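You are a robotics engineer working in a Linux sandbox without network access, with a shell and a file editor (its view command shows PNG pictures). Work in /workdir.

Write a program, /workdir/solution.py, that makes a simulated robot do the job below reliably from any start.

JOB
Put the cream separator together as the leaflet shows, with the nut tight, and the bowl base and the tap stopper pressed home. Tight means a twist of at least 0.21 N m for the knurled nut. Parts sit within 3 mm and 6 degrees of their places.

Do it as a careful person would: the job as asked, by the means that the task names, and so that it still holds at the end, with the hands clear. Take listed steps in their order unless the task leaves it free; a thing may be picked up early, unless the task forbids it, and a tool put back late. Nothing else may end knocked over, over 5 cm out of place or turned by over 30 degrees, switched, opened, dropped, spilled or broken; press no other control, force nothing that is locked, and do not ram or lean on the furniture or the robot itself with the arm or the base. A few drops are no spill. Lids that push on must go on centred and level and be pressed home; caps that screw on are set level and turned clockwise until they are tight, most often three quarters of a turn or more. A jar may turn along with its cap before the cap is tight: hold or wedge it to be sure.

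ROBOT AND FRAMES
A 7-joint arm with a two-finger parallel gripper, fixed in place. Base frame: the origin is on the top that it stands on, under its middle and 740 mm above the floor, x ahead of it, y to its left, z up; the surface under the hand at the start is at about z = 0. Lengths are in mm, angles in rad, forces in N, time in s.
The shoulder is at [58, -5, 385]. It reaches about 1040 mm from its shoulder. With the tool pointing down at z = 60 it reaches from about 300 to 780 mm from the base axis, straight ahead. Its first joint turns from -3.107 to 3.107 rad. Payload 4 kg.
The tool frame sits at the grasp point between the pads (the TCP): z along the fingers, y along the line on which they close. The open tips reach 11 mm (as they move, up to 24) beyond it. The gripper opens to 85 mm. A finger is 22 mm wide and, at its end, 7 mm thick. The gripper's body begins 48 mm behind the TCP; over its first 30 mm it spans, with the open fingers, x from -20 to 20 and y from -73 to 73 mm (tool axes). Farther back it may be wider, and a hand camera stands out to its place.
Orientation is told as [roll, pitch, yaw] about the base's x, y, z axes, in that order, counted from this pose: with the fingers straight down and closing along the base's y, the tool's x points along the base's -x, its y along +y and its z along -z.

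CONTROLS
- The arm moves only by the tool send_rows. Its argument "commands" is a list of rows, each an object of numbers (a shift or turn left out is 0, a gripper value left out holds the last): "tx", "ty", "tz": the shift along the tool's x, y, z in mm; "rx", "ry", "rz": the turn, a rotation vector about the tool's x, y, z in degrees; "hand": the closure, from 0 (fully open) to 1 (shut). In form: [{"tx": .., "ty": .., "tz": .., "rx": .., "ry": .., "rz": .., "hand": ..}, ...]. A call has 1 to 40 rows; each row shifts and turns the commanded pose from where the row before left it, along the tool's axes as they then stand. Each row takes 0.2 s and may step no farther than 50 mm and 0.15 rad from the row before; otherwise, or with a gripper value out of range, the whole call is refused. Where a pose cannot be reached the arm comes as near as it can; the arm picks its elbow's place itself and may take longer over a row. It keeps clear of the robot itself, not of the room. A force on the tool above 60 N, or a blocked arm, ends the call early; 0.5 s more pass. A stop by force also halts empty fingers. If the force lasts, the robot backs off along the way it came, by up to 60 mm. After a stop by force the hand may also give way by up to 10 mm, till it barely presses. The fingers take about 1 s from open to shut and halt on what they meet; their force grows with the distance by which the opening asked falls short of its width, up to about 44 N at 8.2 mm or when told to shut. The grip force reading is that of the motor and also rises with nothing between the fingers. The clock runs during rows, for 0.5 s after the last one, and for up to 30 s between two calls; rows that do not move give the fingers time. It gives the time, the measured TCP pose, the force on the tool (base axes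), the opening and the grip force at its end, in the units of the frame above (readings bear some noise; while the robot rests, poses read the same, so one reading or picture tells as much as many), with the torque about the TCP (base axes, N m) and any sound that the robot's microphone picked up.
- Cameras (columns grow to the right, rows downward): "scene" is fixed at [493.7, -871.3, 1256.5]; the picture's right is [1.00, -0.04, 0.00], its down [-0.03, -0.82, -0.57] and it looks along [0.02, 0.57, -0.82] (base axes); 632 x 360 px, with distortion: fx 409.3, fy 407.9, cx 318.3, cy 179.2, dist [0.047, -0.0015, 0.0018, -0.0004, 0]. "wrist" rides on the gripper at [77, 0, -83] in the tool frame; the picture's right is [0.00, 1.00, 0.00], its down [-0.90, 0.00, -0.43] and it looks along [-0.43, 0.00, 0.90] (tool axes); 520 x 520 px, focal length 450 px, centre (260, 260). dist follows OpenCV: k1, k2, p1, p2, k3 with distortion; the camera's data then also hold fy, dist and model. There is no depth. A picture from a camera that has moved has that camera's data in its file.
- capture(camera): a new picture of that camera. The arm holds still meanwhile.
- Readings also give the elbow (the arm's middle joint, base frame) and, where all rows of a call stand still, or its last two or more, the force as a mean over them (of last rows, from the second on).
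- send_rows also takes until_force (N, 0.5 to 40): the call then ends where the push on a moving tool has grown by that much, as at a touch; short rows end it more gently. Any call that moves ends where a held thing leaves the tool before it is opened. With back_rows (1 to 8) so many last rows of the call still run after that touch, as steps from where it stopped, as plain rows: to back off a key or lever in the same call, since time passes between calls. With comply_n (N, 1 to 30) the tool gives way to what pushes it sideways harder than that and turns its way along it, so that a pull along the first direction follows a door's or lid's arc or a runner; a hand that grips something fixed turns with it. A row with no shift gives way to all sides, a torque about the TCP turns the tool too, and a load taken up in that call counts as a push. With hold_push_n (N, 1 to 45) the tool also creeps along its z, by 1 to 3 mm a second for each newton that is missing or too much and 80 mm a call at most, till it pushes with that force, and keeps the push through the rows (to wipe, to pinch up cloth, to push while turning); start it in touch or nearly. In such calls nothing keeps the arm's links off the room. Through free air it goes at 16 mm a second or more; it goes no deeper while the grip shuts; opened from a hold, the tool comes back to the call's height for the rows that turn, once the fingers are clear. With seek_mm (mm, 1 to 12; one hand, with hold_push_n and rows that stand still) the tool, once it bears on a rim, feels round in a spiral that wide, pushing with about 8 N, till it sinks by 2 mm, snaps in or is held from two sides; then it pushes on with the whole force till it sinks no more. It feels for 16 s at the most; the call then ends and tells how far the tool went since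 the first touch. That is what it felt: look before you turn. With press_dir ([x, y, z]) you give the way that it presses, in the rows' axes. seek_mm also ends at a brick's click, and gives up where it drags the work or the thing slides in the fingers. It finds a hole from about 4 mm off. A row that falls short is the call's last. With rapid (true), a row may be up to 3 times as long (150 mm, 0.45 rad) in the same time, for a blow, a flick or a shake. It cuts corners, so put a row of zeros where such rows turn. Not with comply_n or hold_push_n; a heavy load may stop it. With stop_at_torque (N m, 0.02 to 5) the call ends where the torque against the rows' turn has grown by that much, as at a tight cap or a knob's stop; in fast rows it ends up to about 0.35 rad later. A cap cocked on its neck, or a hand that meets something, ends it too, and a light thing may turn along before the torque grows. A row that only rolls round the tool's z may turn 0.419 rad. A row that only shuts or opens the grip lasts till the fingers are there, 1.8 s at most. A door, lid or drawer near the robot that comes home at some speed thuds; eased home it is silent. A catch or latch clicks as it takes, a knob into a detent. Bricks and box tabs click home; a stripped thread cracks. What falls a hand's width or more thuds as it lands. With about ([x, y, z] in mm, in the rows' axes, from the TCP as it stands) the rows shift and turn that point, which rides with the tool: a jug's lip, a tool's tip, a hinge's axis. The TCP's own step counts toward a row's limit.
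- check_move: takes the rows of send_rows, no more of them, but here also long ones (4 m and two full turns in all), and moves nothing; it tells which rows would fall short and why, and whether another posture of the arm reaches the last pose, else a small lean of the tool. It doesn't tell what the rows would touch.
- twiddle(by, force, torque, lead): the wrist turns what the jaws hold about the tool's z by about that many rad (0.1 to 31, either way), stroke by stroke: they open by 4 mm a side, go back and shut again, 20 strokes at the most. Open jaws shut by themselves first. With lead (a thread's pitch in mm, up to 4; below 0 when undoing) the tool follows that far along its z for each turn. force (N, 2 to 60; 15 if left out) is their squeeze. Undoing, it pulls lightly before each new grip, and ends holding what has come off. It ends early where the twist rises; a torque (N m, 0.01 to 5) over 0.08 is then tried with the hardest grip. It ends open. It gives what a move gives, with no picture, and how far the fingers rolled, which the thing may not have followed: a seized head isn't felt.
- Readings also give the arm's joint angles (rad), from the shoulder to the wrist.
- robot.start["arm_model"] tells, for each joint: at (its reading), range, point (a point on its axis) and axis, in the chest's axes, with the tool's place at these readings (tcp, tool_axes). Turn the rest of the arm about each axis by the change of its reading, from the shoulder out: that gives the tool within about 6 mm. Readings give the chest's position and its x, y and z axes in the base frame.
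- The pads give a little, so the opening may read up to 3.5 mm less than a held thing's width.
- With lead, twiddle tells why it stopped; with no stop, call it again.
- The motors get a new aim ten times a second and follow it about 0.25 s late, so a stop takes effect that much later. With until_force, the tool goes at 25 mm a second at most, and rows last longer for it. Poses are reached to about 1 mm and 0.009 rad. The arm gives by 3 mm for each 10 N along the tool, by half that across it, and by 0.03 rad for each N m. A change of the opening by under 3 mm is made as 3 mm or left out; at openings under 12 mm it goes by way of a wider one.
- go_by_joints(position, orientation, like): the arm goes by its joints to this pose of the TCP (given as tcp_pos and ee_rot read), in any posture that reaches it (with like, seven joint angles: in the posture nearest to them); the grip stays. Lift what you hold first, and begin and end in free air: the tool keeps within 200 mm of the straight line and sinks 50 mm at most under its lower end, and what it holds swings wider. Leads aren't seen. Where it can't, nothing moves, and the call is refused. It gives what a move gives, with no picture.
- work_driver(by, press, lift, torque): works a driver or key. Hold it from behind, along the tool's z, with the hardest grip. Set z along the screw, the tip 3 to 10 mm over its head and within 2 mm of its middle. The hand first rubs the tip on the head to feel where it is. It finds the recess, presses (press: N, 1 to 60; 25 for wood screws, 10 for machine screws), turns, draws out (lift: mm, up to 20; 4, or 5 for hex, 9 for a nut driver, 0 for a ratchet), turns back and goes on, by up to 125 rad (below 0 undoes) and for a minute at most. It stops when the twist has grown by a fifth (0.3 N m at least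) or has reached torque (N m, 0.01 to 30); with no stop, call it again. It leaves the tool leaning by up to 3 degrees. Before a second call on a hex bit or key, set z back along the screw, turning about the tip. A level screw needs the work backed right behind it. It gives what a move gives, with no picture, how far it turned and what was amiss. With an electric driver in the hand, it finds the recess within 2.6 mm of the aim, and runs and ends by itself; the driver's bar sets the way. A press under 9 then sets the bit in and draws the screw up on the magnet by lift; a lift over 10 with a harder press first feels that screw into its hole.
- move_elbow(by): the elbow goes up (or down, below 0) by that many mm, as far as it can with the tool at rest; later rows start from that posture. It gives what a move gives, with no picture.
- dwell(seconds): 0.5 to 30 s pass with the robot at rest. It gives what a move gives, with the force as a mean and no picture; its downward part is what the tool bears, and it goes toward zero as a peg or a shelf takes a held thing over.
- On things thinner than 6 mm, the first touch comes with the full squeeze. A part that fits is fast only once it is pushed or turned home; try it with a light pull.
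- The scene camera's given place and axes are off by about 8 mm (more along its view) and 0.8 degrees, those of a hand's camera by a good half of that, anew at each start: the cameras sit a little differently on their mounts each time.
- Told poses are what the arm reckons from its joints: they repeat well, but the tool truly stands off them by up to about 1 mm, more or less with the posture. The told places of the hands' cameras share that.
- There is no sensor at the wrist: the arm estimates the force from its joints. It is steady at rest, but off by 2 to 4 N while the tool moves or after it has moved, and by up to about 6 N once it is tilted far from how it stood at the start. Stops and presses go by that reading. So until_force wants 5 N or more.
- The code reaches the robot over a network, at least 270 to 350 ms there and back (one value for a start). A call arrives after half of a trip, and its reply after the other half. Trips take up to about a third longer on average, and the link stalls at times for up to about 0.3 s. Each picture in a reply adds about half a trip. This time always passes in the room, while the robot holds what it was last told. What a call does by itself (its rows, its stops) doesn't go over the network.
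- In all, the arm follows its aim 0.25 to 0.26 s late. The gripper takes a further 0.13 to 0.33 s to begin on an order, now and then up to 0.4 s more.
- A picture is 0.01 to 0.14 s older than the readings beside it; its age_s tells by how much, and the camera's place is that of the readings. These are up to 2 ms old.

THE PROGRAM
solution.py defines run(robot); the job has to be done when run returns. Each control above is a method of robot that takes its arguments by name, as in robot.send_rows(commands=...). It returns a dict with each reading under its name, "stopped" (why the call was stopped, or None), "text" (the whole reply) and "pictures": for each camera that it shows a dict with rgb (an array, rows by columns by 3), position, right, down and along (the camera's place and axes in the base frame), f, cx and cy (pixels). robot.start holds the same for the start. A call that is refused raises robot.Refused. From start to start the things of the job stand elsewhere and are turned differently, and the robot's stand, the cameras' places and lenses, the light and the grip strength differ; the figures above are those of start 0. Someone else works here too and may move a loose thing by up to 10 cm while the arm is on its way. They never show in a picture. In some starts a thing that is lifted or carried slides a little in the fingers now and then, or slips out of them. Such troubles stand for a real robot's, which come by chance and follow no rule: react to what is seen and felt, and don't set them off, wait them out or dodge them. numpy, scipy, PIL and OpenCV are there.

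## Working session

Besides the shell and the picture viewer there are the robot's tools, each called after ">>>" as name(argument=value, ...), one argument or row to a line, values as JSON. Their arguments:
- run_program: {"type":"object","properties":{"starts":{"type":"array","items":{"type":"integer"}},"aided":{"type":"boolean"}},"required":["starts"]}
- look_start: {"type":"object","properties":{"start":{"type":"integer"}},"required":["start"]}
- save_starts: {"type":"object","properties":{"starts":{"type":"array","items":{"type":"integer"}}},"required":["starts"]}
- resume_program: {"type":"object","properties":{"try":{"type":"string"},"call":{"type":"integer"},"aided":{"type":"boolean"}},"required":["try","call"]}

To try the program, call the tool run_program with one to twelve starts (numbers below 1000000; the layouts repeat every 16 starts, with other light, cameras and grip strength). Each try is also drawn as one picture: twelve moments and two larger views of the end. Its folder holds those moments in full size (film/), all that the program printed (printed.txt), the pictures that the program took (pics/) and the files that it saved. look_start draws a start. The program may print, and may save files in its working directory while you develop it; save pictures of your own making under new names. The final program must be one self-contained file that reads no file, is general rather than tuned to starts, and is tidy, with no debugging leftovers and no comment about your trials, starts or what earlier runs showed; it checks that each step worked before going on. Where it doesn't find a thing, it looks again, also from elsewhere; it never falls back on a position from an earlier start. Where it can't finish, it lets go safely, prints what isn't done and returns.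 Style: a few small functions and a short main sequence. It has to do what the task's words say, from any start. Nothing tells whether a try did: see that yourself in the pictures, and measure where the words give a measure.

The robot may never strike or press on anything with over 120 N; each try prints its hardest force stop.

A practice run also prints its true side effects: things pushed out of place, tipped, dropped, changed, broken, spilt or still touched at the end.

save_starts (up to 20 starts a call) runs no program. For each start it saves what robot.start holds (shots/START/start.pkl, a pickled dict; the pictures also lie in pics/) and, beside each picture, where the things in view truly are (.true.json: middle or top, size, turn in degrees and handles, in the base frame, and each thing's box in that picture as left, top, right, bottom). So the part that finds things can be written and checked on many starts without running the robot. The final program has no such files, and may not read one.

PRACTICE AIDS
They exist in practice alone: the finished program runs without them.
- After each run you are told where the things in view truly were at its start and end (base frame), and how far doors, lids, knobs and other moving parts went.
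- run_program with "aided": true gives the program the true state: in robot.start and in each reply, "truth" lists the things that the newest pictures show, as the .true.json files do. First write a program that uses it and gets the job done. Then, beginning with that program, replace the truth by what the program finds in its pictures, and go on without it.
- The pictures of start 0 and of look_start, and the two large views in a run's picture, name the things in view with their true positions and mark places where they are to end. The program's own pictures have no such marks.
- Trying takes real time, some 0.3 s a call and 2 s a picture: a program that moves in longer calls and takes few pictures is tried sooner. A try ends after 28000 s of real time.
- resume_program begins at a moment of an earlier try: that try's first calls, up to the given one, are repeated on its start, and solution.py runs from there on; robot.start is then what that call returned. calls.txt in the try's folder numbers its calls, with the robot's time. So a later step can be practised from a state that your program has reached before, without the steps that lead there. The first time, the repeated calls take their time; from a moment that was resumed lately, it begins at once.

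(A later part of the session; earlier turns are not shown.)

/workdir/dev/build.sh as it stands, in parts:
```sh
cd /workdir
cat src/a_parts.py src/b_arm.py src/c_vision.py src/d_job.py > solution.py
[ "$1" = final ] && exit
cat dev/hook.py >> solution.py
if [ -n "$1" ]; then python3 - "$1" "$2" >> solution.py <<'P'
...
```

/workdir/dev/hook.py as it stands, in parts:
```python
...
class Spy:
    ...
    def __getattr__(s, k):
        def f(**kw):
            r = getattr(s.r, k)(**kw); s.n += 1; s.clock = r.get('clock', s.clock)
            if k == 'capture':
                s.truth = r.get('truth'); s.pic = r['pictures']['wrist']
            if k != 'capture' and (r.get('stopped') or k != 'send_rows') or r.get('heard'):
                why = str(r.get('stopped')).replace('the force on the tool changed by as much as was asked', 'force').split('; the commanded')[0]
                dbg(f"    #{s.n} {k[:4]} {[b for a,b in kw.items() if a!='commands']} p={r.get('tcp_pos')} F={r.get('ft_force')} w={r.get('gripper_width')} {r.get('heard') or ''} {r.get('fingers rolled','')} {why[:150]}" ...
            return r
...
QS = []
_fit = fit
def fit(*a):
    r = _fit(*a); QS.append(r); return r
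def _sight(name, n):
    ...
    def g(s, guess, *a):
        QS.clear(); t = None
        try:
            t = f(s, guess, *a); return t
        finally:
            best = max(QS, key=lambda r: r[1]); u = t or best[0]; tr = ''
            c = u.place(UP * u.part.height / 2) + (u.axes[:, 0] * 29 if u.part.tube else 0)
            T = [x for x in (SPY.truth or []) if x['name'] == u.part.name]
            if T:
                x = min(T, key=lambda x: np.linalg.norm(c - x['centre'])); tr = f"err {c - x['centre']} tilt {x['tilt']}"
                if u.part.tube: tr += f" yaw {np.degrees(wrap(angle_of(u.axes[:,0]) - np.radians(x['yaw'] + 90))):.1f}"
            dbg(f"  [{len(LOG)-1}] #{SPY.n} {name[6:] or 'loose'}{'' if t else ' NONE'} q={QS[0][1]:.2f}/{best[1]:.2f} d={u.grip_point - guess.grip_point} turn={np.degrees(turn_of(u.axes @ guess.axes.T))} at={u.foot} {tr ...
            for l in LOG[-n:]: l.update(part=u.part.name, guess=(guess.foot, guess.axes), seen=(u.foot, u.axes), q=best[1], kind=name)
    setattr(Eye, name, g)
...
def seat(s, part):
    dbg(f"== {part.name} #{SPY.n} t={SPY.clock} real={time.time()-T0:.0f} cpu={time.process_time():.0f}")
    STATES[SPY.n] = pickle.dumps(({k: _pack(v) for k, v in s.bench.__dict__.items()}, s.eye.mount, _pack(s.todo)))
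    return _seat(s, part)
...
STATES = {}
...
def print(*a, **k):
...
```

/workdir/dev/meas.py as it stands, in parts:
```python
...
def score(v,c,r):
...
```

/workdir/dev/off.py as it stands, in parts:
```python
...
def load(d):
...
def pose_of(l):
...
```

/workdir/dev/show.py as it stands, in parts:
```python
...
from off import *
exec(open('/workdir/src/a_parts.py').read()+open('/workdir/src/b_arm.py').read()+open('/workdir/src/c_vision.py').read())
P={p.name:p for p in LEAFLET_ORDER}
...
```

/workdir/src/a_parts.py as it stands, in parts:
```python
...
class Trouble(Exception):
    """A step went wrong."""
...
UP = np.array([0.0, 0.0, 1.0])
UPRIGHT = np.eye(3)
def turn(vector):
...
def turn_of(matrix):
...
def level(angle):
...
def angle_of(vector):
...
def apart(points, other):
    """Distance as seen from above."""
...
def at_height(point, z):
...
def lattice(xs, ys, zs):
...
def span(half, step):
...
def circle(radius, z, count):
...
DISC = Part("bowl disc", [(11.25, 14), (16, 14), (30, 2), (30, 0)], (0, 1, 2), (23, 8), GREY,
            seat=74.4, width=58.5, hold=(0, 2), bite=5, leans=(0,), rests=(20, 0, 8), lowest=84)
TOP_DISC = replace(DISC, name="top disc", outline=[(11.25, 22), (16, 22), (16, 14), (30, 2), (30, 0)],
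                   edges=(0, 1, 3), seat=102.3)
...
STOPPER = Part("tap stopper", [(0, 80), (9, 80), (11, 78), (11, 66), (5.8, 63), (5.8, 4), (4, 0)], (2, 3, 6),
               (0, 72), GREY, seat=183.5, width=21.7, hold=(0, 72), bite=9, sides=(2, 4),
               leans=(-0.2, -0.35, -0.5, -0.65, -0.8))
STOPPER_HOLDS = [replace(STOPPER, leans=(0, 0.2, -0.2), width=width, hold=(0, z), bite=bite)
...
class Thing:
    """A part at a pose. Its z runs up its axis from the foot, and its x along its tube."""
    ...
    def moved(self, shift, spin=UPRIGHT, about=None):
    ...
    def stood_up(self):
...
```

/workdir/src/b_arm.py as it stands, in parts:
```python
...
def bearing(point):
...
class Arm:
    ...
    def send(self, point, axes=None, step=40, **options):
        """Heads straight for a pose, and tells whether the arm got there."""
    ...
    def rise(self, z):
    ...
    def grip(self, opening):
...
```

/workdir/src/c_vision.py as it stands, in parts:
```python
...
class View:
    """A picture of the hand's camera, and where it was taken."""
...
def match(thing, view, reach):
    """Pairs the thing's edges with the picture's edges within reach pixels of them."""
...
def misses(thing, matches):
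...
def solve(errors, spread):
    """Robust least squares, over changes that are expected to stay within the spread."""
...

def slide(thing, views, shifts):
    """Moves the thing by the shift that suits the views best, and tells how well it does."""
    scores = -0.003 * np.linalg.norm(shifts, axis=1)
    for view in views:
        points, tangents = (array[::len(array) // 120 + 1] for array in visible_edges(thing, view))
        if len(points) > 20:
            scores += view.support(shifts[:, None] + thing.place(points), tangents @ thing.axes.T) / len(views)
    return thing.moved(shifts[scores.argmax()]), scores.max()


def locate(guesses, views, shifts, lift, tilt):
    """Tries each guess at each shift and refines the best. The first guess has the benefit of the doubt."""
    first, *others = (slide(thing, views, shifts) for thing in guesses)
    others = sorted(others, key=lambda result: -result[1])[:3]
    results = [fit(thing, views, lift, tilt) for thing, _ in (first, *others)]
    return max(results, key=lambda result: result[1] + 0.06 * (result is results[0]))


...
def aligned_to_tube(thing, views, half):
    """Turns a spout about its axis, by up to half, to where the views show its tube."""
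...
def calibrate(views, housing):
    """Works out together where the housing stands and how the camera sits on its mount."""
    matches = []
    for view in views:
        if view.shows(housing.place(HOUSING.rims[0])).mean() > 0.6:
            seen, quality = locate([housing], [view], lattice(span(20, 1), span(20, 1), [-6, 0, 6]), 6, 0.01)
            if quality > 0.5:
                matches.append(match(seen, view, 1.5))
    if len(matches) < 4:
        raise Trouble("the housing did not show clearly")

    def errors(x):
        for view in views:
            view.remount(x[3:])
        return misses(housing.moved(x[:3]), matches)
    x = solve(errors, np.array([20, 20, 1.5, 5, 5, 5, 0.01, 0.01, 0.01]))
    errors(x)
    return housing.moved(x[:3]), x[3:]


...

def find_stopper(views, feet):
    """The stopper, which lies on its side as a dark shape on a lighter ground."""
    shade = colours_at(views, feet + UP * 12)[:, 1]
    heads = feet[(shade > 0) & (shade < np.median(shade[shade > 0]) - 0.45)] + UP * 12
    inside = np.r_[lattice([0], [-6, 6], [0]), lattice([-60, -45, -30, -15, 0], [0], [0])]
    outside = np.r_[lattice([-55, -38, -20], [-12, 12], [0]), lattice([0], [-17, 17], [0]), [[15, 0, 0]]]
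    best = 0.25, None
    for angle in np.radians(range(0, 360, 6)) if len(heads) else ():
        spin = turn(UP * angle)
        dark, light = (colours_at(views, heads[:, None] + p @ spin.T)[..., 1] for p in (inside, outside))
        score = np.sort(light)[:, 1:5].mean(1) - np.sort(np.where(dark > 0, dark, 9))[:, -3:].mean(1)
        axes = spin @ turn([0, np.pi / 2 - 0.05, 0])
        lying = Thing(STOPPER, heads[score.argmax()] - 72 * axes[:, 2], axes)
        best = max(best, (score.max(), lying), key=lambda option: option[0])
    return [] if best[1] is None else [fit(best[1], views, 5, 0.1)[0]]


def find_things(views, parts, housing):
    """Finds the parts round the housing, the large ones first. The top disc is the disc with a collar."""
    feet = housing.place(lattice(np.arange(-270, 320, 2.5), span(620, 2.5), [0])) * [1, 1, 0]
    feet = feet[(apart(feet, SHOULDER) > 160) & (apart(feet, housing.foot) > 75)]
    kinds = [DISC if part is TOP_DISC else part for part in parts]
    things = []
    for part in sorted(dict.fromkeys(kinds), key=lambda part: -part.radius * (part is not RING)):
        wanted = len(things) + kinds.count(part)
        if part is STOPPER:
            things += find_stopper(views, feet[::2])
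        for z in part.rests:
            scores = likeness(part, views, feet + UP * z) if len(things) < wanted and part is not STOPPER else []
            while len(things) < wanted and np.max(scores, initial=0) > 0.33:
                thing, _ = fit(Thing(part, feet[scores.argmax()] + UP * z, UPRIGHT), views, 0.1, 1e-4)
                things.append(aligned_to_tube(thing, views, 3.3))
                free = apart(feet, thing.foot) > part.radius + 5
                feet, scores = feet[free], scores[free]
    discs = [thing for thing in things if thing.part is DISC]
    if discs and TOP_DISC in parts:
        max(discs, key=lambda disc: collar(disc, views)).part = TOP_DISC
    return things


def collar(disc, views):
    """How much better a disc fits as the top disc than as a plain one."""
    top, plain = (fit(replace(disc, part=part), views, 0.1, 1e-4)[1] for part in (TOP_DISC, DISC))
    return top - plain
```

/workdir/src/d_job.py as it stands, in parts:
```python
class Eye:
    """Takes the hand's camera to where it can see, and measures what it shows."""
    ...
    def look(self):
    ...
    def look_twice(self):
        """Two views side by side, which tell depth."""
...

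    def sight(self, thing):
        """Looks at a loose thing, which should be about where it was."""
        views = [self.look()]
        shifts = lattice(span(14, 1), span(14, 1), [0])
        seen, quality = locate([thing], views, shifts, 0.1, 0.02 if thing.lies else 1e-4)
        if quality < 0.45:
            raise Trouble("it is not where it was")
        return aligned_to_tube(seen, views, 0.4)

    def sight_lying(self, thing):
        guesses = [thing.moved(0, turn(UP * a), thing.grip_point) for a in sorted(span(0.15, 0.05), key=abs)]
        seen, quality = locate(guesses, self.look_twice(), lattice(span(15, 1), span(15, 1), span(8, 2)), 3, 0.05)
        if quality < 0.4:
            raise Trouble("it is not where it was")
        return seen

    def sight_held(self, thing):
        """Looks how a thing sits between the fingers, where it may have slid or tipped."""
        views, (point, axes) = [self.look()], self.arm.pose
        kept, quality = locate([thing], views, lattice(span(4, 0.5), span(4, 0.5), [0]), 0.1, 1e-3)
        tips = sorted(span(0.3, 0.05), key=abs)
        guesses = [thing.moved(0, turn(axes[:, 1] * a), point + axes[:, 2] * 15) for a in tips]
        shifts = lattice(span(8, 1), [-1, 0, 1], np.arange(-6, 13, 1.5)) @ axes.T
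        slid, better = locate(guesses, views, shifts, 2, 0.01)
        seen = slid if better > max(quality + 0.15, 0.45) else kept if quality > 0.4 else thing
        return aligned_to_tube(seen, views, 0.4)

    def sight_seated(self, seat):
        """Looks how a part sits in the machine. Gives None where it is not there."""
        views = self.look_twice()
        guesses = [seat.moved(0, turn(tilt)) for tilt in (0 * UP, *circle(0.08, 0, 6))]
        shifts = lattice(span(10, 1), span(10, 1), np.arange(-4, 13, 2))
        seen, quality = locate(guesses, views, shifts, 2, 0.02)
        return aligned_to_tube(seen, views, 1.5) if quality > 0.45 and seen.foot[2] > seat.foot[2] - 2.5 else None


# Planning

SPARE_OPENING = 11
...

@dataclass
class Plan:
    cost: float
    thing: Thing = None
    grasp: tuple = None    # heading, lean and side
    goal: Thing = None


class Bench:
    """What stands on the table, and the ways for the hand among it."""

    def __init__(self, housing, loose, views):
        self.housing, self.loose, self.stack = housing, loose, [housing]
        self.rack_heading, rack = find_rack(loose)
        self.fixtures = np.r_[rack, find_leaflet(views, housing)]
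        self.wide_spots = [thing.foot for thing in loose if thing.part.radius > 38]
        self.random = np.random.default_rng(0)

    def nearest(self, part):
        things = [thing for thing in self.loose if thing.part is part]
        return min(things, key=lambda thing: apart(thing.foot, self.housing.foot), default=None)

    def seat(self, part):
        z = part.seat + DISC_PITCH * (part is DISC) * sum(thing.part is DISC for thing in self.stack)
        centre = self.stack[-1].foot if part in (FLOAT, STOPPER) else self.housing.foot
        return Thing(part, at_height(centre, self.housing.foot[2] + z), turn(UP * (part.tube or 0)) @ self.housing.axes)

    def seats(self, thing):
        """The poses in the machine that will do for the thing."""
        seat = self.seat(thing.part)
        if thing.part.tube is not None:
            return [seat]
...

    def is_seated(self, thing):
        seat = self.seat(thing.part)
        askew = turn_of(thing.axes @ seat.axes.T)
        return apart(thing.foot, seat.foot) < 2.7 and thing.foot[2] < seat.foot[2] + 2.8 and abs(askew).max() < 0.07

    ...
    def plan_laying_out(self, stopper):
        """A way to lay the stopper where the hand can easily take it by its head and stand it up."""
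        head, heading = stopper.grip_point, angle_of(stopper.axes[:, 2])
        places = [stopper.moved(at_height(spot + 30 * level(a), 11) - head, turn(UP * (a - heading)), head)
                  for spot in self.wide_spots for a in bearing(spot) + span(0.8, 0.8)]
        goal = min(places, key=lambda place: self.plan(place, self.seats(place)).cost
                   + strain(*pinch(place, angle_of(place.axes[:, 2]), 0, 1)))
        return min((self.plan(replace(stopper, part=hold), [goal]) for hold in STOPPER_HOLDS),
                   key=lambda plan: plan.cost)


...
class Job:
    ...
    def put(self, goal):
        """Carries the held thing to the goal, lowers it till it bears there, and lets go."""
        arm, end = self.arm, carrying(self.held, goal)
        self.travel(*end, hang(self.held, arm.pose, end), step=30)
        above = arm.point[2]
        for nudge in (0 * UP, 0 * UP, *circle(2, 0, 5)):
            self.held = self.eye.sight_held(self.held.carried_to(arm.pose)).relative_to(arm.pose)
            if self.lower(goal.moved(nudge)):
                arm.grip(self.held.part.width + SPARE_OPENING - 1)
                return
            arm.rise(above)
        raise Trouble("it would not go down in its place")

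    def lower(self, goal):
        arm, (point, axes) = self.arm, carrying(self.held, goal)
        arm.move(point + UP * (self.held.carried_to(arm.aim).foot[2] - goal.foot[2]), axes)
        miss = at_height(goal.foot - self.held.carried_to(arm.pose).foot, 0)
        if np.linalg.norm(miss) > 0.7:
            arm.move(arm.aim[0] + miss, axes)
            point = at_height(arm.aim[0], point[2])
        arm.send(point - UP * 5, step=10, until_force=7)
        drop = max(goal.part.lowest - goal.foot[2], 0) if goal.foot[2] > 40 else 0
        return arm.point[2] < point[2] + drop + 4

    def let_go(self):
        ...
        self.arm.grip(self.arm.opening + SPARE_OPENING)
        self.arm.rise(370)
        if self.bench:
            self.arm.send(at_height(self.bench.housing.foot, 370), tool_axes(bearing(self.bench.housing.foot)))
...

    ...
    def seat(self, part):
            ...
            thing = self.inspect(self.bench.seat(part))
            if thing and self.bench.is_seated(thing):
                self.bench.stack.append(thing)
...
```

```bash
cd /workdir; echo "--- 1"; grep -B7 -A3 '!! bowl disc' runs/035_start1/dev.txt | cut -c1-170; grep -A8 '^== milk tank' runs/035_start1/dev.txt | cut -c1-170; echo "--- 2"; grep -A24 '^== milk tank' runs/035_start2/dev.txt | cut -c1-170; echo "--- 13"; grep -A22 '^== tap st' runs/035_start13/dev.txt | cut -c1-170;  grep -B6 -A3 'FAILED' runs/035_start13/dev.txt | head -16| cut -c1-170; echo "--- 14"; grep -A20 '^== tap st' runs/035_start14/dev.txt | cut -c1-170
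```

```text
--- 1
  [33] #117 held q=0.63/0.76 d=[-0.5  0.7  0.1] turn=[-0.  0. -0.] at=[513.   47.4 177. ] err [-0.   1.4  0. ] tilt 0
    #119 send [7] p=[513.5, 46.3, 96.8] F=[0.6, -1.4, -0.2] w=57.9   stopped in row 11: force
  lowered ok swing=-0.11 lean=-0.00 dz=6.9 miss=[ 0.6 -0.2]
  [35] #126 seated q=0.68/0.68 d=[ 0.4 -0.8  0.4] turn=[0.3 0.1 0. ] at=[513.2  46.4  74.7] err [0.2 1.4 0.7] tilt 0
== bowl disc #126 t=257.4 real=300 cpu=22
  [36] #130 loose q=0.77/0.77 d=[-0.2  0.1  0. ] turn=[-0.  0. -0.] at=[ 431.8 -206.5   20. ] err [-0.2  0.5 -0. ] tilt 0
    #134 send [] p=[432.1, -206.3, 61.0] F=[-0.2, -1.4, -1.7] w=47.7   stopped in row 4: the held thing left the tool
!! bowl disc: it slipped out of the fingers
  [38] #143 seated NONE q=0.69/0.69 d=[ 0.3 -0.8 -3.8] turn=[ 0.4 -0.1 -0. ] at=[513.1  46.4  74.4] err [0.1 1.3 0.4] tilt 0
  [40] #148 seated NONE q=0.69/0.69 d=[ 0.4 -0.9 -3.6] turn=[0.5 0.2 0. ] at=[513.1  46.3  74.6] err [0.2 1.2 0.6] tilt 0
loose 15/15 k tank[ 260 -162    0]  spout[677 160   0]  spout[727 353   0] hamber[372  -4   0] l hood[883 220   0] l disc[ 430 -316   20] l disc[ 486 -261   20] l disc[ 4
== milk tank #481 t=986.7 real=1580 cpu=54
  [103] #484 loose q=0.90/0.90 d=[ 0.2 -0.  -0. ] turn=[-0. -0.  0.] at=[ 259.8 -161.7   -0.1] err [ 0.8  0.3 -0.6] tilt 0
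  picked cost=0.1 swing=-0.64 lean=0 side=-1 hold=73 w=2.9
  [104] #491 held q=0.59/0.76 d=[-4.7  0.4 -0.2] turn=[ 0.6  0.1 -0. ] at=[507.3  48.6 199.2] err [0.4 0.3 0.7] tilt 0
    #493 send [7] p=[497.4, 122.8, 244.3] F=[-0.7, -2.2, -2.3] w=2.9   stopped in row 4: force
  lowered ok swing=-0.01 lean=-0.00 dz=0.3 miss=[0.4 0. ]
  [106] #499 seated q=0.92/0.92 d=[ 0.7 -1.5 -0.1] turn=[ 0.1 -0.1  0. ] at=[513.6  45.8 172.7] err [-0.4  0.7 -0.8] tilt 0
== tap stopper #499 t=1022.3 real=1613 cpu=56
  [108] #505 lying q=0.24/0.47 d=[-0.5  0.8 -0.9] turn=[ 0.3  0.2 -0. ] at=[  85.  -234.     5.5] 
--- 2
== milk tank #444 t=890.8 real=1579 cpu=42
  [93] #448 loose q=0.91/0.91 d=[0.  0.2 0.1] turn=[0. 0. 0.] at=[278.6  46.2   0. ] err [-0.4 -0.8 -0.5] tilt 0
!! milk tank: it slipped out of the fingers
  [95] #461 seated NONE q=0.17/0.22 d=[-3.5 -4.  -5.8] turn=[ 2.4 -3.1  0. ] at=[330.3 393.4 167.2] err [ 49.3 340.9 166.6] tilt 0
  [97] #466 seated NONE q=0.17/0.18 d=[-4.1 -3.  -0.6] turn=[ 3.3 -4.2  0. ] at=[331.1 395.6 172.7] err [ 49.5 342.5 172. ] tilt 0
loose 2/2 k tank[279  50   0] topper[281 -55   9]
  [106] #487 loose q=0.89/0.89 d=[0.1 0.1 0. ] turn=[ 0. -0. -0.] at=[278.6  50.6   0. ] err [-0.4 -0.4 -0.5] tilt 0
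  picked cost=0.4 swing=-1.32 lean=0 side=-1 hold=73 w=2.8
  [107] #495 held q=0.79/0.88 d=[-0.9  0.5  0.1] turn=[ 0.  0. -0.] at=[328.9 395.  198.9] err [ 0.  -1.2 -0.6] tilt 1
    #497 send [7] p=[264.9, 435.8, 245.0] F=[1.2, -0.2, -1.3] w=2.8   stopped in row 4: force
  lowered ok swing=-0.13 lean=-0.00 dz=0.0 miss=[ 0.3 -0.8]
  [109] #503 seated q=0.93/0.93 d=[-2.8  0.8  0.2] turn=[ 0.2 -0.2  0. ] at=[327.3 395.5 173.1] err [ 0.1 -0.6 -0.4] tilt 0
  [110] #506 loose q=0.85/0.85 d=[-0.1 -0.1  0. ] turn=[-0.  0.  0.] at=[327.2 395.4 173.2] err [ 0.1 -0.8 -0.3] tilt 0
  picked cost=0.2 swing=-0.49 lean=0 side=-1 hold=73 w=4.8
  [111] #513 held q=0.69/0.82 d=[-1.9 -1.7 -0.1] turn=[ 0.1  0.  -0. ] at=[327.7 392.1 199.5] err [-0.2 -0.8  1. ] tilt 1
    #516 send [7] p=[266.4, 439.3, 250.4] F=[0.6, -0.2, -1.8] w=4.8   stopped in row 4: force
  lowered FAILED swing=-0.12 lean=0.00 dz=5.4 miss=[2. 1.]
  [112] #518 held q=0.70/0.82 d=[ 0.1  0.5 -0.1] turn=[ 0.1  0.  -0. ] at=[331.2 395.3 199.6] err [ 0.2 -0.7  0.1] tilt 0
    #520 send [7] p=[264.7, 438.0, 245.5] F=[0.9, -0.4, -1.6] w=4.8   stopped in row 4: force
  lowered ok swing=-0.12 lean=-0.01 dz=0.5 miss=[-0.9  0.3]
  [114] #526 seated q=0.93/0.93 d=[ 0.3 -0.4  0.1] turn=[ 0.1 -0.2  0. ] at=[330.5 394.2 173. ] err [ 0.3 -0.9 -0.5] tilt 0
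== tap stopper #526 t=1031.8 real=1714 cpu=56
  [116] #532 lying q=0.23/0.65 d=[-4.5  1.8 -4.1] turn=[0.5 0.5 8.1] at=[269.9 -60.6   6.2] 
  [117] #535 loose q=0.59/0.59 d=[ 0.2  0.4 -0. ] turn=[0.1 0.1 0.2] at=[269.9 -60.4   6.3] 
  picked cost=1.6 swing=-0.34 lean=-0.8 side=1 hold=72 w=21.6
--- 13
== tap stopper #457 t=942.5 real=1622 cpu=46
  [95] #463 lying q=0.63/0.63 d=[ 2.8 -0.2  9.7] turn=[ 0.5 -0.7 -0.2] at=[ 179.8 -374.5    5.1] 
  [96] #466 loose q=0.63/0.63 d=[-0.2 -1.  -0. ] turn=[ 0.3 -0.4 -0.2] at=[ 179.6 -375.4    4.8] 
  picked cost=5.1 swing=1.81 lean=-0.2 side=1 hold=38 w=12.1
  [97] #474 held q=0.60/0.64 d=[-1.2 -0.7  0. ] turn=[ 0. -0.  0.] at=[539.6 151.8 267. ] 
    #476 send [7] p=[582.3, 164.2, 32.9] F=[-3.6, 1.7, 0.7] w=12.1   stopped in row 28: force
  lowered FAILED swing=0.00 lean=-0.21 dz=6.6 miss=[ 1.  -1.4]
  [98] #478 held q=0.38/0.61 d=[1.4 0.7 0.8] turn=[-1.   3.2 -0. ] at=[543.1 151.8 271.2] 
    #481 send [7] p=[578.0, 163.4, 31.4] F=[-3.1, 0.5, 0.2] w=12.1   stopped in row 28: force
  lowered FAILED swing=-0.00 lean=-0.16 dz=5.7 miss=[-1.1 -1.2]
  [99] #483 held q=0.29/0.56 d=[ 0.1 -0.3 -3.3] turn=[-0.1  0.   0.3] at=[539.3 149.7 264.2] 
    #485 send [7] p=[581.9, 164.0, 29.8] F=[-2.6, 0.7, 0.3] w=12.1   stopped in row 28: force
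  lowered ok swing=-0.01 lean=-0.15 dz=0.8 miss=[ 1.  -0.5]
  [101] #492 lying q=0.61/0.62 d=[3.6 0.6 3.5] turn=[-1.2  3.6  0.1] at=[543.7 152.6   6. ] 
  [102] #495 loose q=0.70/0.70 d=[ 1.2 -0.1 -0. ] turn=[-0.4  1.1  0.1] at=[544.8 152.4   7.4] 
  picked cost=1.9 swing=0.00 lean=-0.2 side=1 hold=72 w=21.7
  [103] #502 held q=0.56/0.67 d=[ 1.1 -1.1 -0. ] turn=[-0. -0. -0.] at=[514.1  44.  266.5] 
    #504 send [7] p=[506.7, 61.7, 264.7] F=[-2.9, -0.4, 3.2] w=21.7   stopped in row 9: force
  lowered ok swing=-1.41 lean=1.27 dz=2.3 miss=[ 0.8 -0.3]
  [105] #511 seated NONE q=0.45/0.50 d=[ 0.3 -0.3  0.6] turn=[-1.3  1.5  0. ] at=[511.2  42.5 184.3] 
  [107] #516 seated q=0.39/0.46 d=[0.3 0.  0.3] turn=[0.2 2.1 0. ] at=[510.4  44.8 184.1] 
    #520 send [40] p=[514.2, 44.7, 286.8] F=[-2.9, 0.9, 2.5] w=0.0 snap  stopped in row 7: force
end #524 t=1116.3 real=1788 cpu=52
== tap stopper #457 t=942.5 real=1622 cpu=46
  [95] #463 lying q=0.63/0.63 d=[ 2.8 -0.2  9.7] turn=[ 0.5 -0.7 -0.2] at=[ 179.8 -374.5    5.1] 
  [96] #466 loose q=0.63/0.63 d=[-0.2 -1.  -0. ] turn=[ 0.3 -0.4 -0.2] at=[ 179.6 -375.4    4.8] 
  picked cost=5.1 swing=1.81 lean=-0.2 side=1 hold=38 w=12.1
  [97] #474 held q=0.60/0.64 d=[-1.2 -0.7  0. ] turn=[ 0. -0.  0.] at=[539.6 151.8 267. ] 
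    #476 send [7] p=[582.3, 164.2, 32.9] F=[-3.6, 1.7, 0.7] w=12.1   stopped in row 28: force
  lowered FAILED swing=0.00 lean=-0.21 dz=6.6 miss=[ 1.  -1.4]
  [98] #478 held q=0.38/0.61 d=[1.4 0.7 0.8] turn=[-1.   3.2 -0. ] at=[543.1 151.8 271.2] 
    #481 send [7] p=[578.0, 163.4, 31.4] F=[-3.1, 0.5, 0.2] w=12.1   stopped in row 28: force
  lowered FAILED swing=-0.00 lean=-0.16 dz=5.7 miss=[-1.1 -1.2]
  [99] #483 held q=0.29/0.56 d=[ 0.1 -0.3 -3.3] turn=[-0.1  0.   0.3] at=[539.3 149.7 264.2] 
    #485 send [7] p=[581.9, 164.0, 29.8] F=[-2.6, 0.7, 0.3] w=12.1   stopped in row 28: force
  lowered ok swing=-0.01 lean=-0.15 dz=0.8 miss=[ 1.  -0.5]
--- 14
== tap stopper #460 t=898.3 real=1592 cpu=46
  [95] #466 lying q=0.20/0.65 d=[ 1.2 10.8  4.2] turn=[-7.5  0.9  7.6] at=[ 187.6 -412.5   15.6] 
  [96] #469 loose q=0.67/0.67 d=[-0.2  0.1 -0. ] turn=[ 0.8 -0.   0.2] at=[ 187.7 -412.5   14.6] 
  picked cost=1.5 swing=-0.35 lean=0 side=1 hold=72 w=21.6
  [97] #477 held q=0.55/0.79 d=[ 0.1  0.2 -1.7] turn=[3.1 1.4 0. ] at=[322.9 -67.6 279.4] 
    #479 send [7] p=[350.2, -132.4, 28.8] F=[0.2, -3.7, 3.1] w=21.6   stopped in row 28: force
  lowered ok swing=2.40 lean=-0.05 dz=-0.1 miss=[-0.2  0.6]
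  [99] #486 lying q=0.60/0.66 d=[-4.2 -2.2 -1.7] turn=[-2.1 -0.8 -2.1] at=[320.5 -68.9   9.3] 
  [100] #489 loose q=0.78/0.78 d=[ 0.5 -0.6 -0. ] turn=[-0.1 -0.   0.5] at=[320.5 -69.7   9.2] 
  picked cost=2.3 swing=-0.94 lean=-0.5 side=1 hold=72 w=21.6
  [101] #496 held q=0.27/0.67 d=[0.5 4.7 2.2] turn=[-17.1  -2.   -0.1] at=[482.2  -5.3 270.6] 
    #499 send [7] p=[475.7, 20.5, 285.0] F=[-0.4, -2.2, 1.6] w=21.6   stopped in row 9: force
  lowered FAILED swing=-1.51 lean=0.77 dz=21.1 miss=[-0.9 -0.4]
  [102] #501 held q=0.60/0.69 d=[-0.2 -0.1 -0. ] turn=[-0.  0.  0.] at=[478.2  10.2 265.1] 
    #503 send [7] p=[477.7, 20.9, 265.4] F=[-0.2, -3.4, 0.8] w=21.6   stopped in row 9: force
  lowered ok swing=-1.50 lean=0.77 dz=1.5 miss=[ 0.1 -0.2]
  [104] #510 seated NONE q=0.14/0.14 d=[7.6 0.6 2.3] turn=[-2.2  4.6 -0. ] at=[481.    8.6 185.7] 
  [106] #515 seated NONE q=0.12/0.13 d=[-0.7  1.3 -1.4] turn=[-4.4  0.7 -0. ] at=[477.6   6.5 182. ] 
loose 1/1 topper[857 420   2]
  [116] #540 lying NONE q=0.28/0.28 d=[ 1.7 -0.3 -3.7] turn=[ 1.6  1.4 -0.4] at=[858.2 420.   -4.6] 
!! tap stopper: it is not where it was
```

```bash
cd /workdir && python3 dev/show.py 035_start14 101 102 104 && cp tmp/s.png tmp/s1.png && python3 dev/show.py 035_start13 103 104 107 && python3 -c "
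import cv2,numpy as np
cv2.imwrite('tmp/s.png',np.vstack([cv2.imread('tmp/s1.png'),cv2.imread('tmp/s.png')]))"
```

```text
(no output)
```

View /workdir/tmp/s.png

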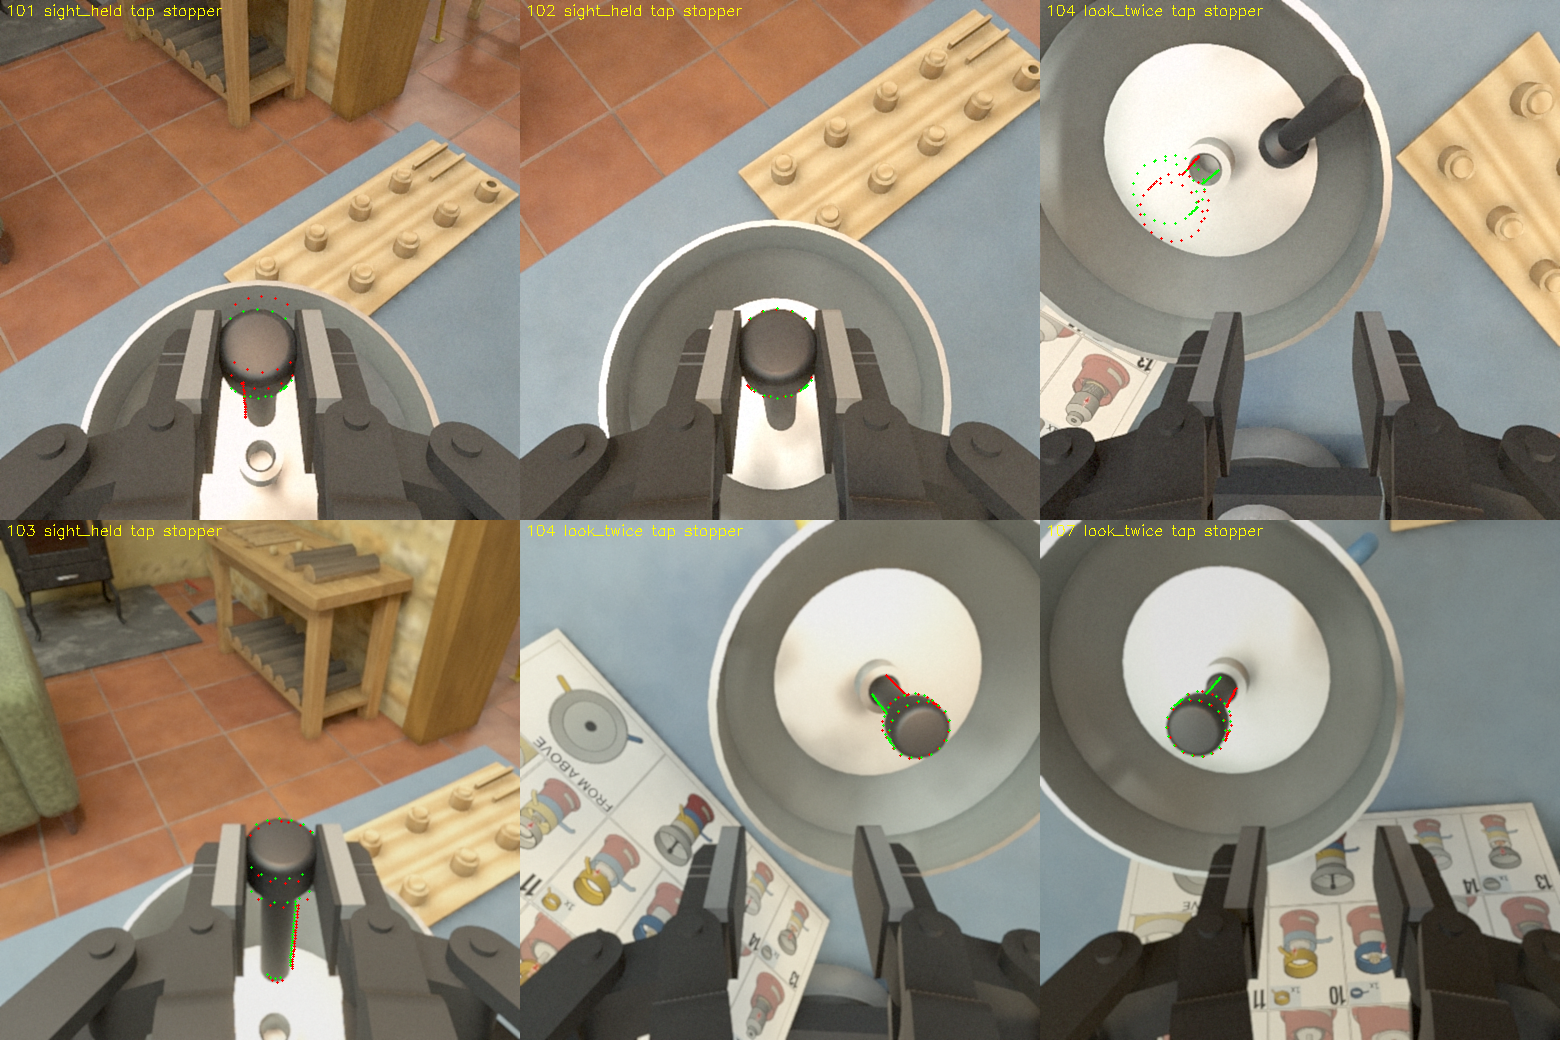

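```bash
cd /workdir && python3 - <<'P'
s=open('src/a_parts.py').read()
s=s.replace("leans=(-0.2, -0.35, -0.5, -0.65, -0.8))","leans=(-0.2, -0.3))")
open('src/a_parts.py','w').write(s)

s=open('src/c_vision.py').read()
a=s.index("def fit("); b=s.index("def slide(")
s=s[:a]+'''@dataclass
class Fit:
    """A pose, with the number of its edge points that the pictures show and that they should show."""

    thing: Thing
    found: int
    due: int

    @property
    def quality(self):
        return self.found / (self.due + 10)

    @property
    def merit(self):
        return self.found - 0.25 * self.due


def fit(thing, views, lift, tilt):
    """Refines a pose whose height and tilt are that unsure."""
    level_thing = thing.stood_up().axes @ thing.axes.T

    def changed(x):
        return thing.moved(x[:3], turn([x[3], x[4], 0] @ level_thing), thing.grip_point)
    x = np.zeros(5)
    for reach in (4, 2.5, 1.5):
        matches = [match(changed(x), view, reach) for view in views]
        x = solve(lambda x: misses(changed(x), matches), np.array([4, 4, lift, tilt, tilt]))
    return Fit(changed(x), (abs(misses(changed(x), matches)) < 1).sum(), sum(m[-1] for m in matches))


'''+s[b:]
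s=s.replace('''    others = sorted(others, key=lambda result: -result[1])[:3]
    results = [fit(thing, views, lift, tilt) for thing, _ in (first, *others)]
    return max(results, key=lambda result: result[1] + 0.06 * (result is results[0]))
''','''    others = sorted(others, key=lambda result: -result[1])[:5]
    first, *others = (fit(thing, views, lift, tilt) for thing, _ in (first, *others))
    return max([first, *others], key=lambda result: result.merit + 0.05 * first.due * (result is first))
''')
s=s.replace('''            seen, quality = locate([housing], [view], lattice(span(20, 1), span(20, 1), [-6, 0, 6]), 6, 0.01)
            if quality > 0.5:
                matches.append(match(seen, view, 1.5))''','''            seen = locate([housing], [view], lattice(span(20, 1), span(20, 1), [-6, 0, 6]), 6, 0.01)
            if seen.quality > 0.5:
                matches.append(match(seen.thing, view, 1.5))''')
s=s.replace("return [] if best[1] is None else [fit(best[1], views, 5, 0.1)[0]]","return [] if best[1] is None else [best[1]]")
s=s.replace('''        axes = spin @ turn([0, np.pi / 2 - 0.05, 0])
        lying = Thing(STOPPER, heads[score.argmax()] - 72 * axes[:, 2], axes)
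        best = max(best, (score.max(), lying), key=lambda option: option[0])''','''        best = max(best, (score.max(), lying_stopper(heads[score.argmax()], angle)), key=lambda option: option[0])''')
s=s.replace('''def find_stopper(views, feet):''','''def lying_stopper(head, heading, slope=0.08):
    """The stopper on its side, with its head resting on the table."""
    axes = turn(UP * heading) @ turn([0, np.pi / 2 - slope, 0])
    return Thing(STOPPER, at_height(head, 11) - STOPPER.hold[1] * axes[:, 2], axes)


def find_stopper(views, feet):''')
s=s.replace("thing, _ = fit(Thing(part, feet[scores.argmax()] + UP * z, UPRIGHT), views, 0.1, 1e-4)","thing = fit(Thing(part, feet[scores.argmax()] + UP * z, UPRIGHT), views, 0.1, 1e-4).thing")
s=s.replace("views, 0.1, 1e-4)[1] for part in (TOP_DISC, DISC))","views, 0.1, 1e-4).quality for part in (TOP_DISC, DISC))")
open('src/c_vision.py','w').write(s)

s=open('src/d_job.py').read()
a=s.index("    def sight(self, thing):"); b=s.index("# Planning")
s=s[:a]+'''    def sight(self, thing):
        """Looks at a loose thing, which should be about where it was."""
        views = [self.look()]
        seen = locate([thing], views, lattice(span(14, 1), span(14, 1), [0]), 0.1, 0.01 if thing.lies else 1e-4)
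        if seen.quality < 0.45:
            raise Trouble("it is not where it was")
        return aligned_to_tube(seen.thing, views, 0.4)

    def sight_lying(self, stopper):
        """Looks at the stopper, whose head or tip may lie on the draining board."""
        guesses = [lying_stopper(stopper.grip_point, angle_of(stopper.axes[:, 2]) + aside, slope)
                   for aside in sorted(span(0.18, 0.06), key=abs) for slope in (0.08, -0.05)]
        seen = locate(guesses, self.look_twice(), lattice(span(16, 1), span(16, 1), [0, 8]), 0.3, 0.03)
        if seen.quality < 0.4:
            raise Trouble("it is not where it was")
        return seen.thing

    def sight_held(self, thing):
        """Looks how a thing sits between the fingers, where it may have slid or tipped."""
        views, (point, axes) = [self.look()], self.arm.pose
        kept = locate([thing], views, lattice(span(4, 0.5), span(4, 0.5), [0]), 0.1, 0.01 if thing.part.sides else 1e-3)
        guesses = [thing.moved(0, turn(axes[:, 1] * a), point + axes[:, 2] * 15) for a in sorted(span(0.3, 0.05), key=abs)]
        slid = locate(guesses, views, lattice(span(8, 1), [-1, 0, 1], np.arange(-6, 13, 1.5)) @ axes.T, 2, 0.01)
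        seen = slid if slid.merit > kept.merit + 0.15 * kept.due else kept
        return aligned_to_tube(seen.thing if seen.quality > 0.4 else thing, views, 0.4)

    def sight_seated(self, seat):
        """Looks how a part sits in the machine. Gives None where it is not there."""
        views = self.look_twice()
        guesses = [seat.moved(0, turn(tilt)) for tilt in (0 * UP, *circle(0.08, 0, 6))]
        seen = locate(guesses, views, lattice(span(10, 1), span(10, 1), np.arange(-4, 13, 2)), 2, 0.02)
        there = seen.quality > 0.38 and seen.thing.foot[2] > seat.foot[2] - 2.5
        return aligned_to_tube(seen.thing, views, 1.5) if there else None


'''+s[b:]
s=s.replace('''    def is_seated(self, thing):
        seat = self.seat(thing.part)
        askew = turn_of(thing.axes @ seat.axes.T)
        return apart(thing.foot, seat.foot) < 2.7 and''','''    def is_seated(self, thing, slack):
        seat = self.seat(thing.part)
        askew = turn_of(thing.axes @ seat.axes.T)
        return apart(thing.foot, seat.foot) < slack and''')
s=s.replace("self.bench.is_seated(thing):","self.bench.is_seated(thing, slack=2 + 0.15 * attempt):")
s=s.replace('''                arm.grip(self.held.part.width + SPARE_OPENING - 1)
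                return
''','''                arm.grip(self.held.part.width + SPARE_OPENING - 1)
                arm.rise(arm.point[2] + 45)
                return
''')
s=s.replace('''        drop = max(goal.part.lowest - goal.foot[2], 0) if goal.foot[2] > 40 else 0
''','''        drop = max(goal.part.lowest - goal.foot[2], 0) if goal.foot[2] > 40 else 4
''')
s=s.replace('''        head, heading = stopper.grip_point, angle_of(stopper.axes[:, 2])
        places = [stopper.moved(at_height(spot + 30 * level(a), 11) - head, turn(UP * (a - heading)), head)
                  for spot in self.wide_spots for a in bearing(spot) + span(0.8, 0.8)]
''','''        places = [lying_stopper(spot + 30 * level(a), a) for spot in self.wide_spots for a in bearing(spot) + span(0.8, 0.8)]
''')
s=s.replace('''        self.arm.rise(370)
        if self.bench:''','''        self.arm.send(at_height(self.arm.aim[0], max(self.arm.point[2], 370)), step=20)
        if self.bench:''')
open('src/d_job.py','w').write(s)

s=open('dev/hook.py').read()
s=s.replace("best = max(QS, key=lambda r: r[1]); u = t or best[0]","best = max(QS, key=lambda r: r.merit); u = t or best.thing")
s=s.replace("q={QS[0][1]:.2f}/{best[1]:.2f}","q={QS[0].quality:.2f}/{best.quality:.2f}").replace("q=best[1], kind","q=best.quality, kind")
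s=s.replace('''    STATES[SPY.n] =''','''    if part in (STOPPER,) and 'truth' in SPY.start: SPY.capture(camera='scene')
    STATES[SPY.n] =''').replace("s.pic = r['pictures']['wrist']","s.pic = r['pictures'].get('wrist')")
s=s.replace("if k != 'capture' and (r.get('stopped')","if k == 'send_rows' and 'hand' in kw['commands'][0]: s.gripped = s.clock\n            if k != 'capture' and (r.get('stopped')")
s=s.replace('''{why[:150]}")''','''{why[:150]} {'+%.1fs' % (s.clock - s.gripped) if 'left the' in why else ''}")''')
open('dev/hook.py','w').write(s)
P
cat > tmp/c.py <<'P'
import sys,glob
sys.path.insert(0,'/workdir/dev')
from off import *
exec(''.join(open('/workdir/src/'+f).read() for f in ('a_parts.py','b_arm.py','c_vision.py','d_job.py')))
np.set_printoptions(precision=1)
def V(l):
    p,a,w=pose_of(l); return View(l['pic'],(p,a),w,l['mount'])
class A: pass
for d in sorted(glob.glob('runs/035*'))+['runs/032_start0']:
    L=load(d)
    for i,l in enumerate(L):
        if l.get('part')!='tap stopper' or i>108+12*(d[-1]=='2'): continue
        e=Eye(None,A()); e.arm.pose=pose_of(l)[:2]; g=Thing(STOPPER,*l['guess']); old=Thing(STOPPER,*l['seen'])
        k=l['kind']; t0=time.time()
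        if k in('sight_lying','sight_seated'):
            if L[i-1].get('kind')!=k or L[i-1].get('seen')[0] is not l['seen'][0]: continue
            e.look_twice=lambda:[V(L[i-1]),V(l)]
        else: e.look=lambda:V(l)
        R=[]; _l=locate
        def locate(*a):
            r=_l(*a); R.append(r); return r
        try: t=getattr(e,k)(g)
        except Trouble: t=None
        locate=_l
        print(d[5:],i,k,[(r.found,r.due) for r in R],'old',old.foot,old.grip_point,'new',t and (t.foot,t.grip_point),round(time.time()-t0,1))
P
python3 tmp/c.py 2>&1 | sed 's/np.int64//g; s/array//g'
```

```text
035_start1 108 sight_lying [((100), 259)] old [  85.  -234.     5.5] [ 150.5 -263.4   10.7] new None 0.8
035_start13 95 sight_lying [((156), 267)] old [ 179.8 -374.5    5.1] [ 239.9 -337.2   18.4] new (([ 179.7, -374.6,    5.7]), ([ 240.6, -336.6,   11. ])) 0.7
035_start13 96 sight [((89), 131)] old [ 179.6 -375.4    4.8] [ 239.7 -338.4   18.7] new (([ 179.5, -375.5,    4.7]), ([ 239.6, -338.4,   18.4])) 0.0
035_start13 97 sight_held [((49), 71), ((52), 71)] old [539.6 151.8 267. ] [607.  173.2 280.6] new (([539.4, 151.8, 267.7]), ([606.9, 173.2, 280.6])) 0.2
035_start13 98 sight_held [((33), 72), ((54), 77)] old [543.1 151.8 271.2] [611.1 173.5 280.7] new (([543.2, 151.8, 271.2]), ([611.2, 173.5, 280.7])) 0.2
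035_start13 99 sight_held [((29), 83), ((52), 86)] old [539.3 149.7 264.2] [606.7 171.5 277.4] new (([539.3, 149.7, 264.2]), ([606.7, 171.5, 277.4])) 0.2
035_start13 101 sight_lying [((158), 264)] old [543.7 152.6   6. ] [611.9 174.2  14.5] new (([543.8, 152.7,   7.9]), ([612.4, 174.3,  11.1])) 0.7
035_start13 102 sight [((100), 131)] old [544.8 152.4   7.4] [613.  174.2  14.5] new (([544.6, 152.3,   6.5]), ([612.8, 174. ,  14.5])) 0.0
035_start13 103 sight_held [((60), 93), ((70), 95)] old [514.1  44.  266.5] [513.7  44.1 338.5] new (([513.9,  45.2, 266.6]), ([513.6,  44.2, 338.5])) 0.3
035_start13 105 sight_seated [((109), 207)] old [511.2  42.5 184.3] [513.1  44.2 256.3] new (([511.2,  42.5, 184.3]), ([513.1,  44.2, 256.3])) 0.9
035_start13 107 sight_seated [((100), 207)] old [510.4  44.8 184.1] [513.   44.5 256. ] new (([510.4,  44.8, 184.1]), ([513. ,  44.5, 256. ])) 0.9
035_start14 95 sight_lying [((187), 276)] old [ 187.6 -412.5   15.6] [ 190.8 -340.7   12.7] new (([ 187.7, -412.5,   16.3]), ([ 190.6, -340.8,   11. ])) 0.8
035_start14 96 sight [((106), 144)] old [ 187.7 -412.5   14.6] [ 190.6 -340.5   12.7] new (([ 187.6, -412.5,   15.3]), ([ 190.7, -340.6,   12.7])) 0.0
035_start14 97 sight_held [((70), 110), ((95), 110)] old [322.9 -67.6 279.4] [ 351.5 -133.3  272.6] new (([322.9, -67.6, 279.4]), ([ 351.5, -133.3,  272.6])) 0.3
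035_start14 99 sight_lying [((183), 261)] old [320.5 -68.9   9.3] [ 346.8 -135.9    9.3] new (([319.7, -68.2,   5.8]), ([ 346.6, -134.8,   11. ])) 0.7
035_start14 100 sight [((51), 55)] old [320.5 -69.7   9.2] [ 347.3 -136.5    9.3] new (([320.6, -69.7,   9.3]), ([ 347.1, -136.6,    9.3])) 0.0
035_start14 101 sight_held [((21), 69), ((43), 69)] old [482.2  -5.3 270.6] [479.5  15.6 339.4] new (([479.4,   8. , 256.7]), ([479.2,  11.4, 328.6])) 0.2
035_start14 102 sight_held [((32), 42), ((54), 68)] old [478.2  10.2 265.1] [478.5  10.2 337.1] new (([474.8,  26.9, 260.3]), ([478.5,   9.1, 329.9])) 0.2
035_start14 104 sight_seated [((30), 210)] old [481.    8.6 185.7] [486.7  11.3 257.4] new None 1.0
035_start14 106 sight_seated [((27), 212)] old [477.6   6.5 182. ] [478.5  12.  253.7] new None 1.0
035_start2 116 sight_lying [((168), 259)] old [269.9 -60.6   6.2] [ 328.5 -102.    11.3] new (([269.9, -60.6,   6.2]), ([ 328.5, -102. ,   11.1])) 0.7
035_start2 117 sight [((64), 99)] old [269.9 -60.4   6.3] [ 328.7 -101.7   11.3] new (([269.8, -60.4,   6.2]), ([ 328.6, -101.6,   11.3])) 0.0
035_start2 118 sight_held [((29), 40), ((42), 42)] old [329.5 393.1 262.3] [329.4 393.3 334.3] new (([329.5, 393.1, 262.3]), ([329.4, 393.3, 334.3])) 0.2
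035_start2 120 sight_seated [((120), 211)] old [330.6 395.2 183.6] [330.3 395.1 255.6] new (([330.6, 395.2, 183.6]), ([330.3, 395.1, 255.6])) 0.9
032_start0 51 sight_lying [((191), 257)] old [ 223.  -258.3    5.5] [ 199.7 -326.3   10.2] new (([ 223. , -258.5,    5.6]), ([ 199.7, -326.4,   10.8])) 0.6
032_start0 52 sight [((81), 108)] old [ 223.3 -257.6    5.7] [ 200.  -325.6   10.2] new (([ 223.3, -257.6,    5.7]), ([ 200. , -325.6,   10.2])) 0.0
032_start0 53 sight [((33), 61)] old [ 223.7 -253.2    6.3] [ 201.2 -321.5   10.2] new (([ 224.8, -251.9,    5.8]), ([ 201.7, -320. ,   10.2])) 0.0
032_start0 55 sight_seated [((31), 179)] old [520.1  53.1 183.3] [525.2  56.  255.1] new None 0.9
032_start0 57 sight_seated [((32), 171)] old [521.7  40.8 177.9] [526.6  43.7 249.7] new None 0.9
032_start0 67 sight_lying [((191), 259)] old [ 223.2 -258.7    6. ] [ 199.8 -326.6   10.9] new (([ 223.2, -258.7,    6.1]), ([ 199.9, -326.6,   11. ])) 0.7
032_start0 68 sight [((105), 137)] old [ 223.  -258.6    6.3] [ 199.7 -326.6   10.9] new (([ 223.1, -258.6,    6.3]), ([ 199.8, -326.5,   10.9])) 0.0
032_start0 69 sight [((79), 112)] old [ 223.5 -257.5    6.3] [ 200.2 -325.4   10.9] new (([ 223.5, -257.5,    6.3]), ([ 200.2, -325.4,   10.9])) 0.0
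032_start0 70 sight_held [((51), 78), ((58), 80)] old [512.6  46.5 264.6] [512.9  46.5 336.6] new (([512.8,  46.4, 264.6]), ([512.6,  46.6, 336.6])) 0.2
032_start0 71 sight_held [((56), 80), ((61), 80)] old [512.1  45.1 265. ] [512.3  44.8 337. ] new (([512. ,  45.7, 265. ]), ([512.2,  44.8, 337. ])) 0.3
032_start0 73 sight_seated [((153), 212)] old [511.8  46.2 183.1] [511.8  46.2 255.1] new (([511.8,  46.2, 183.1]), ([511.8,  46.2, 255.1])) 0.8
```

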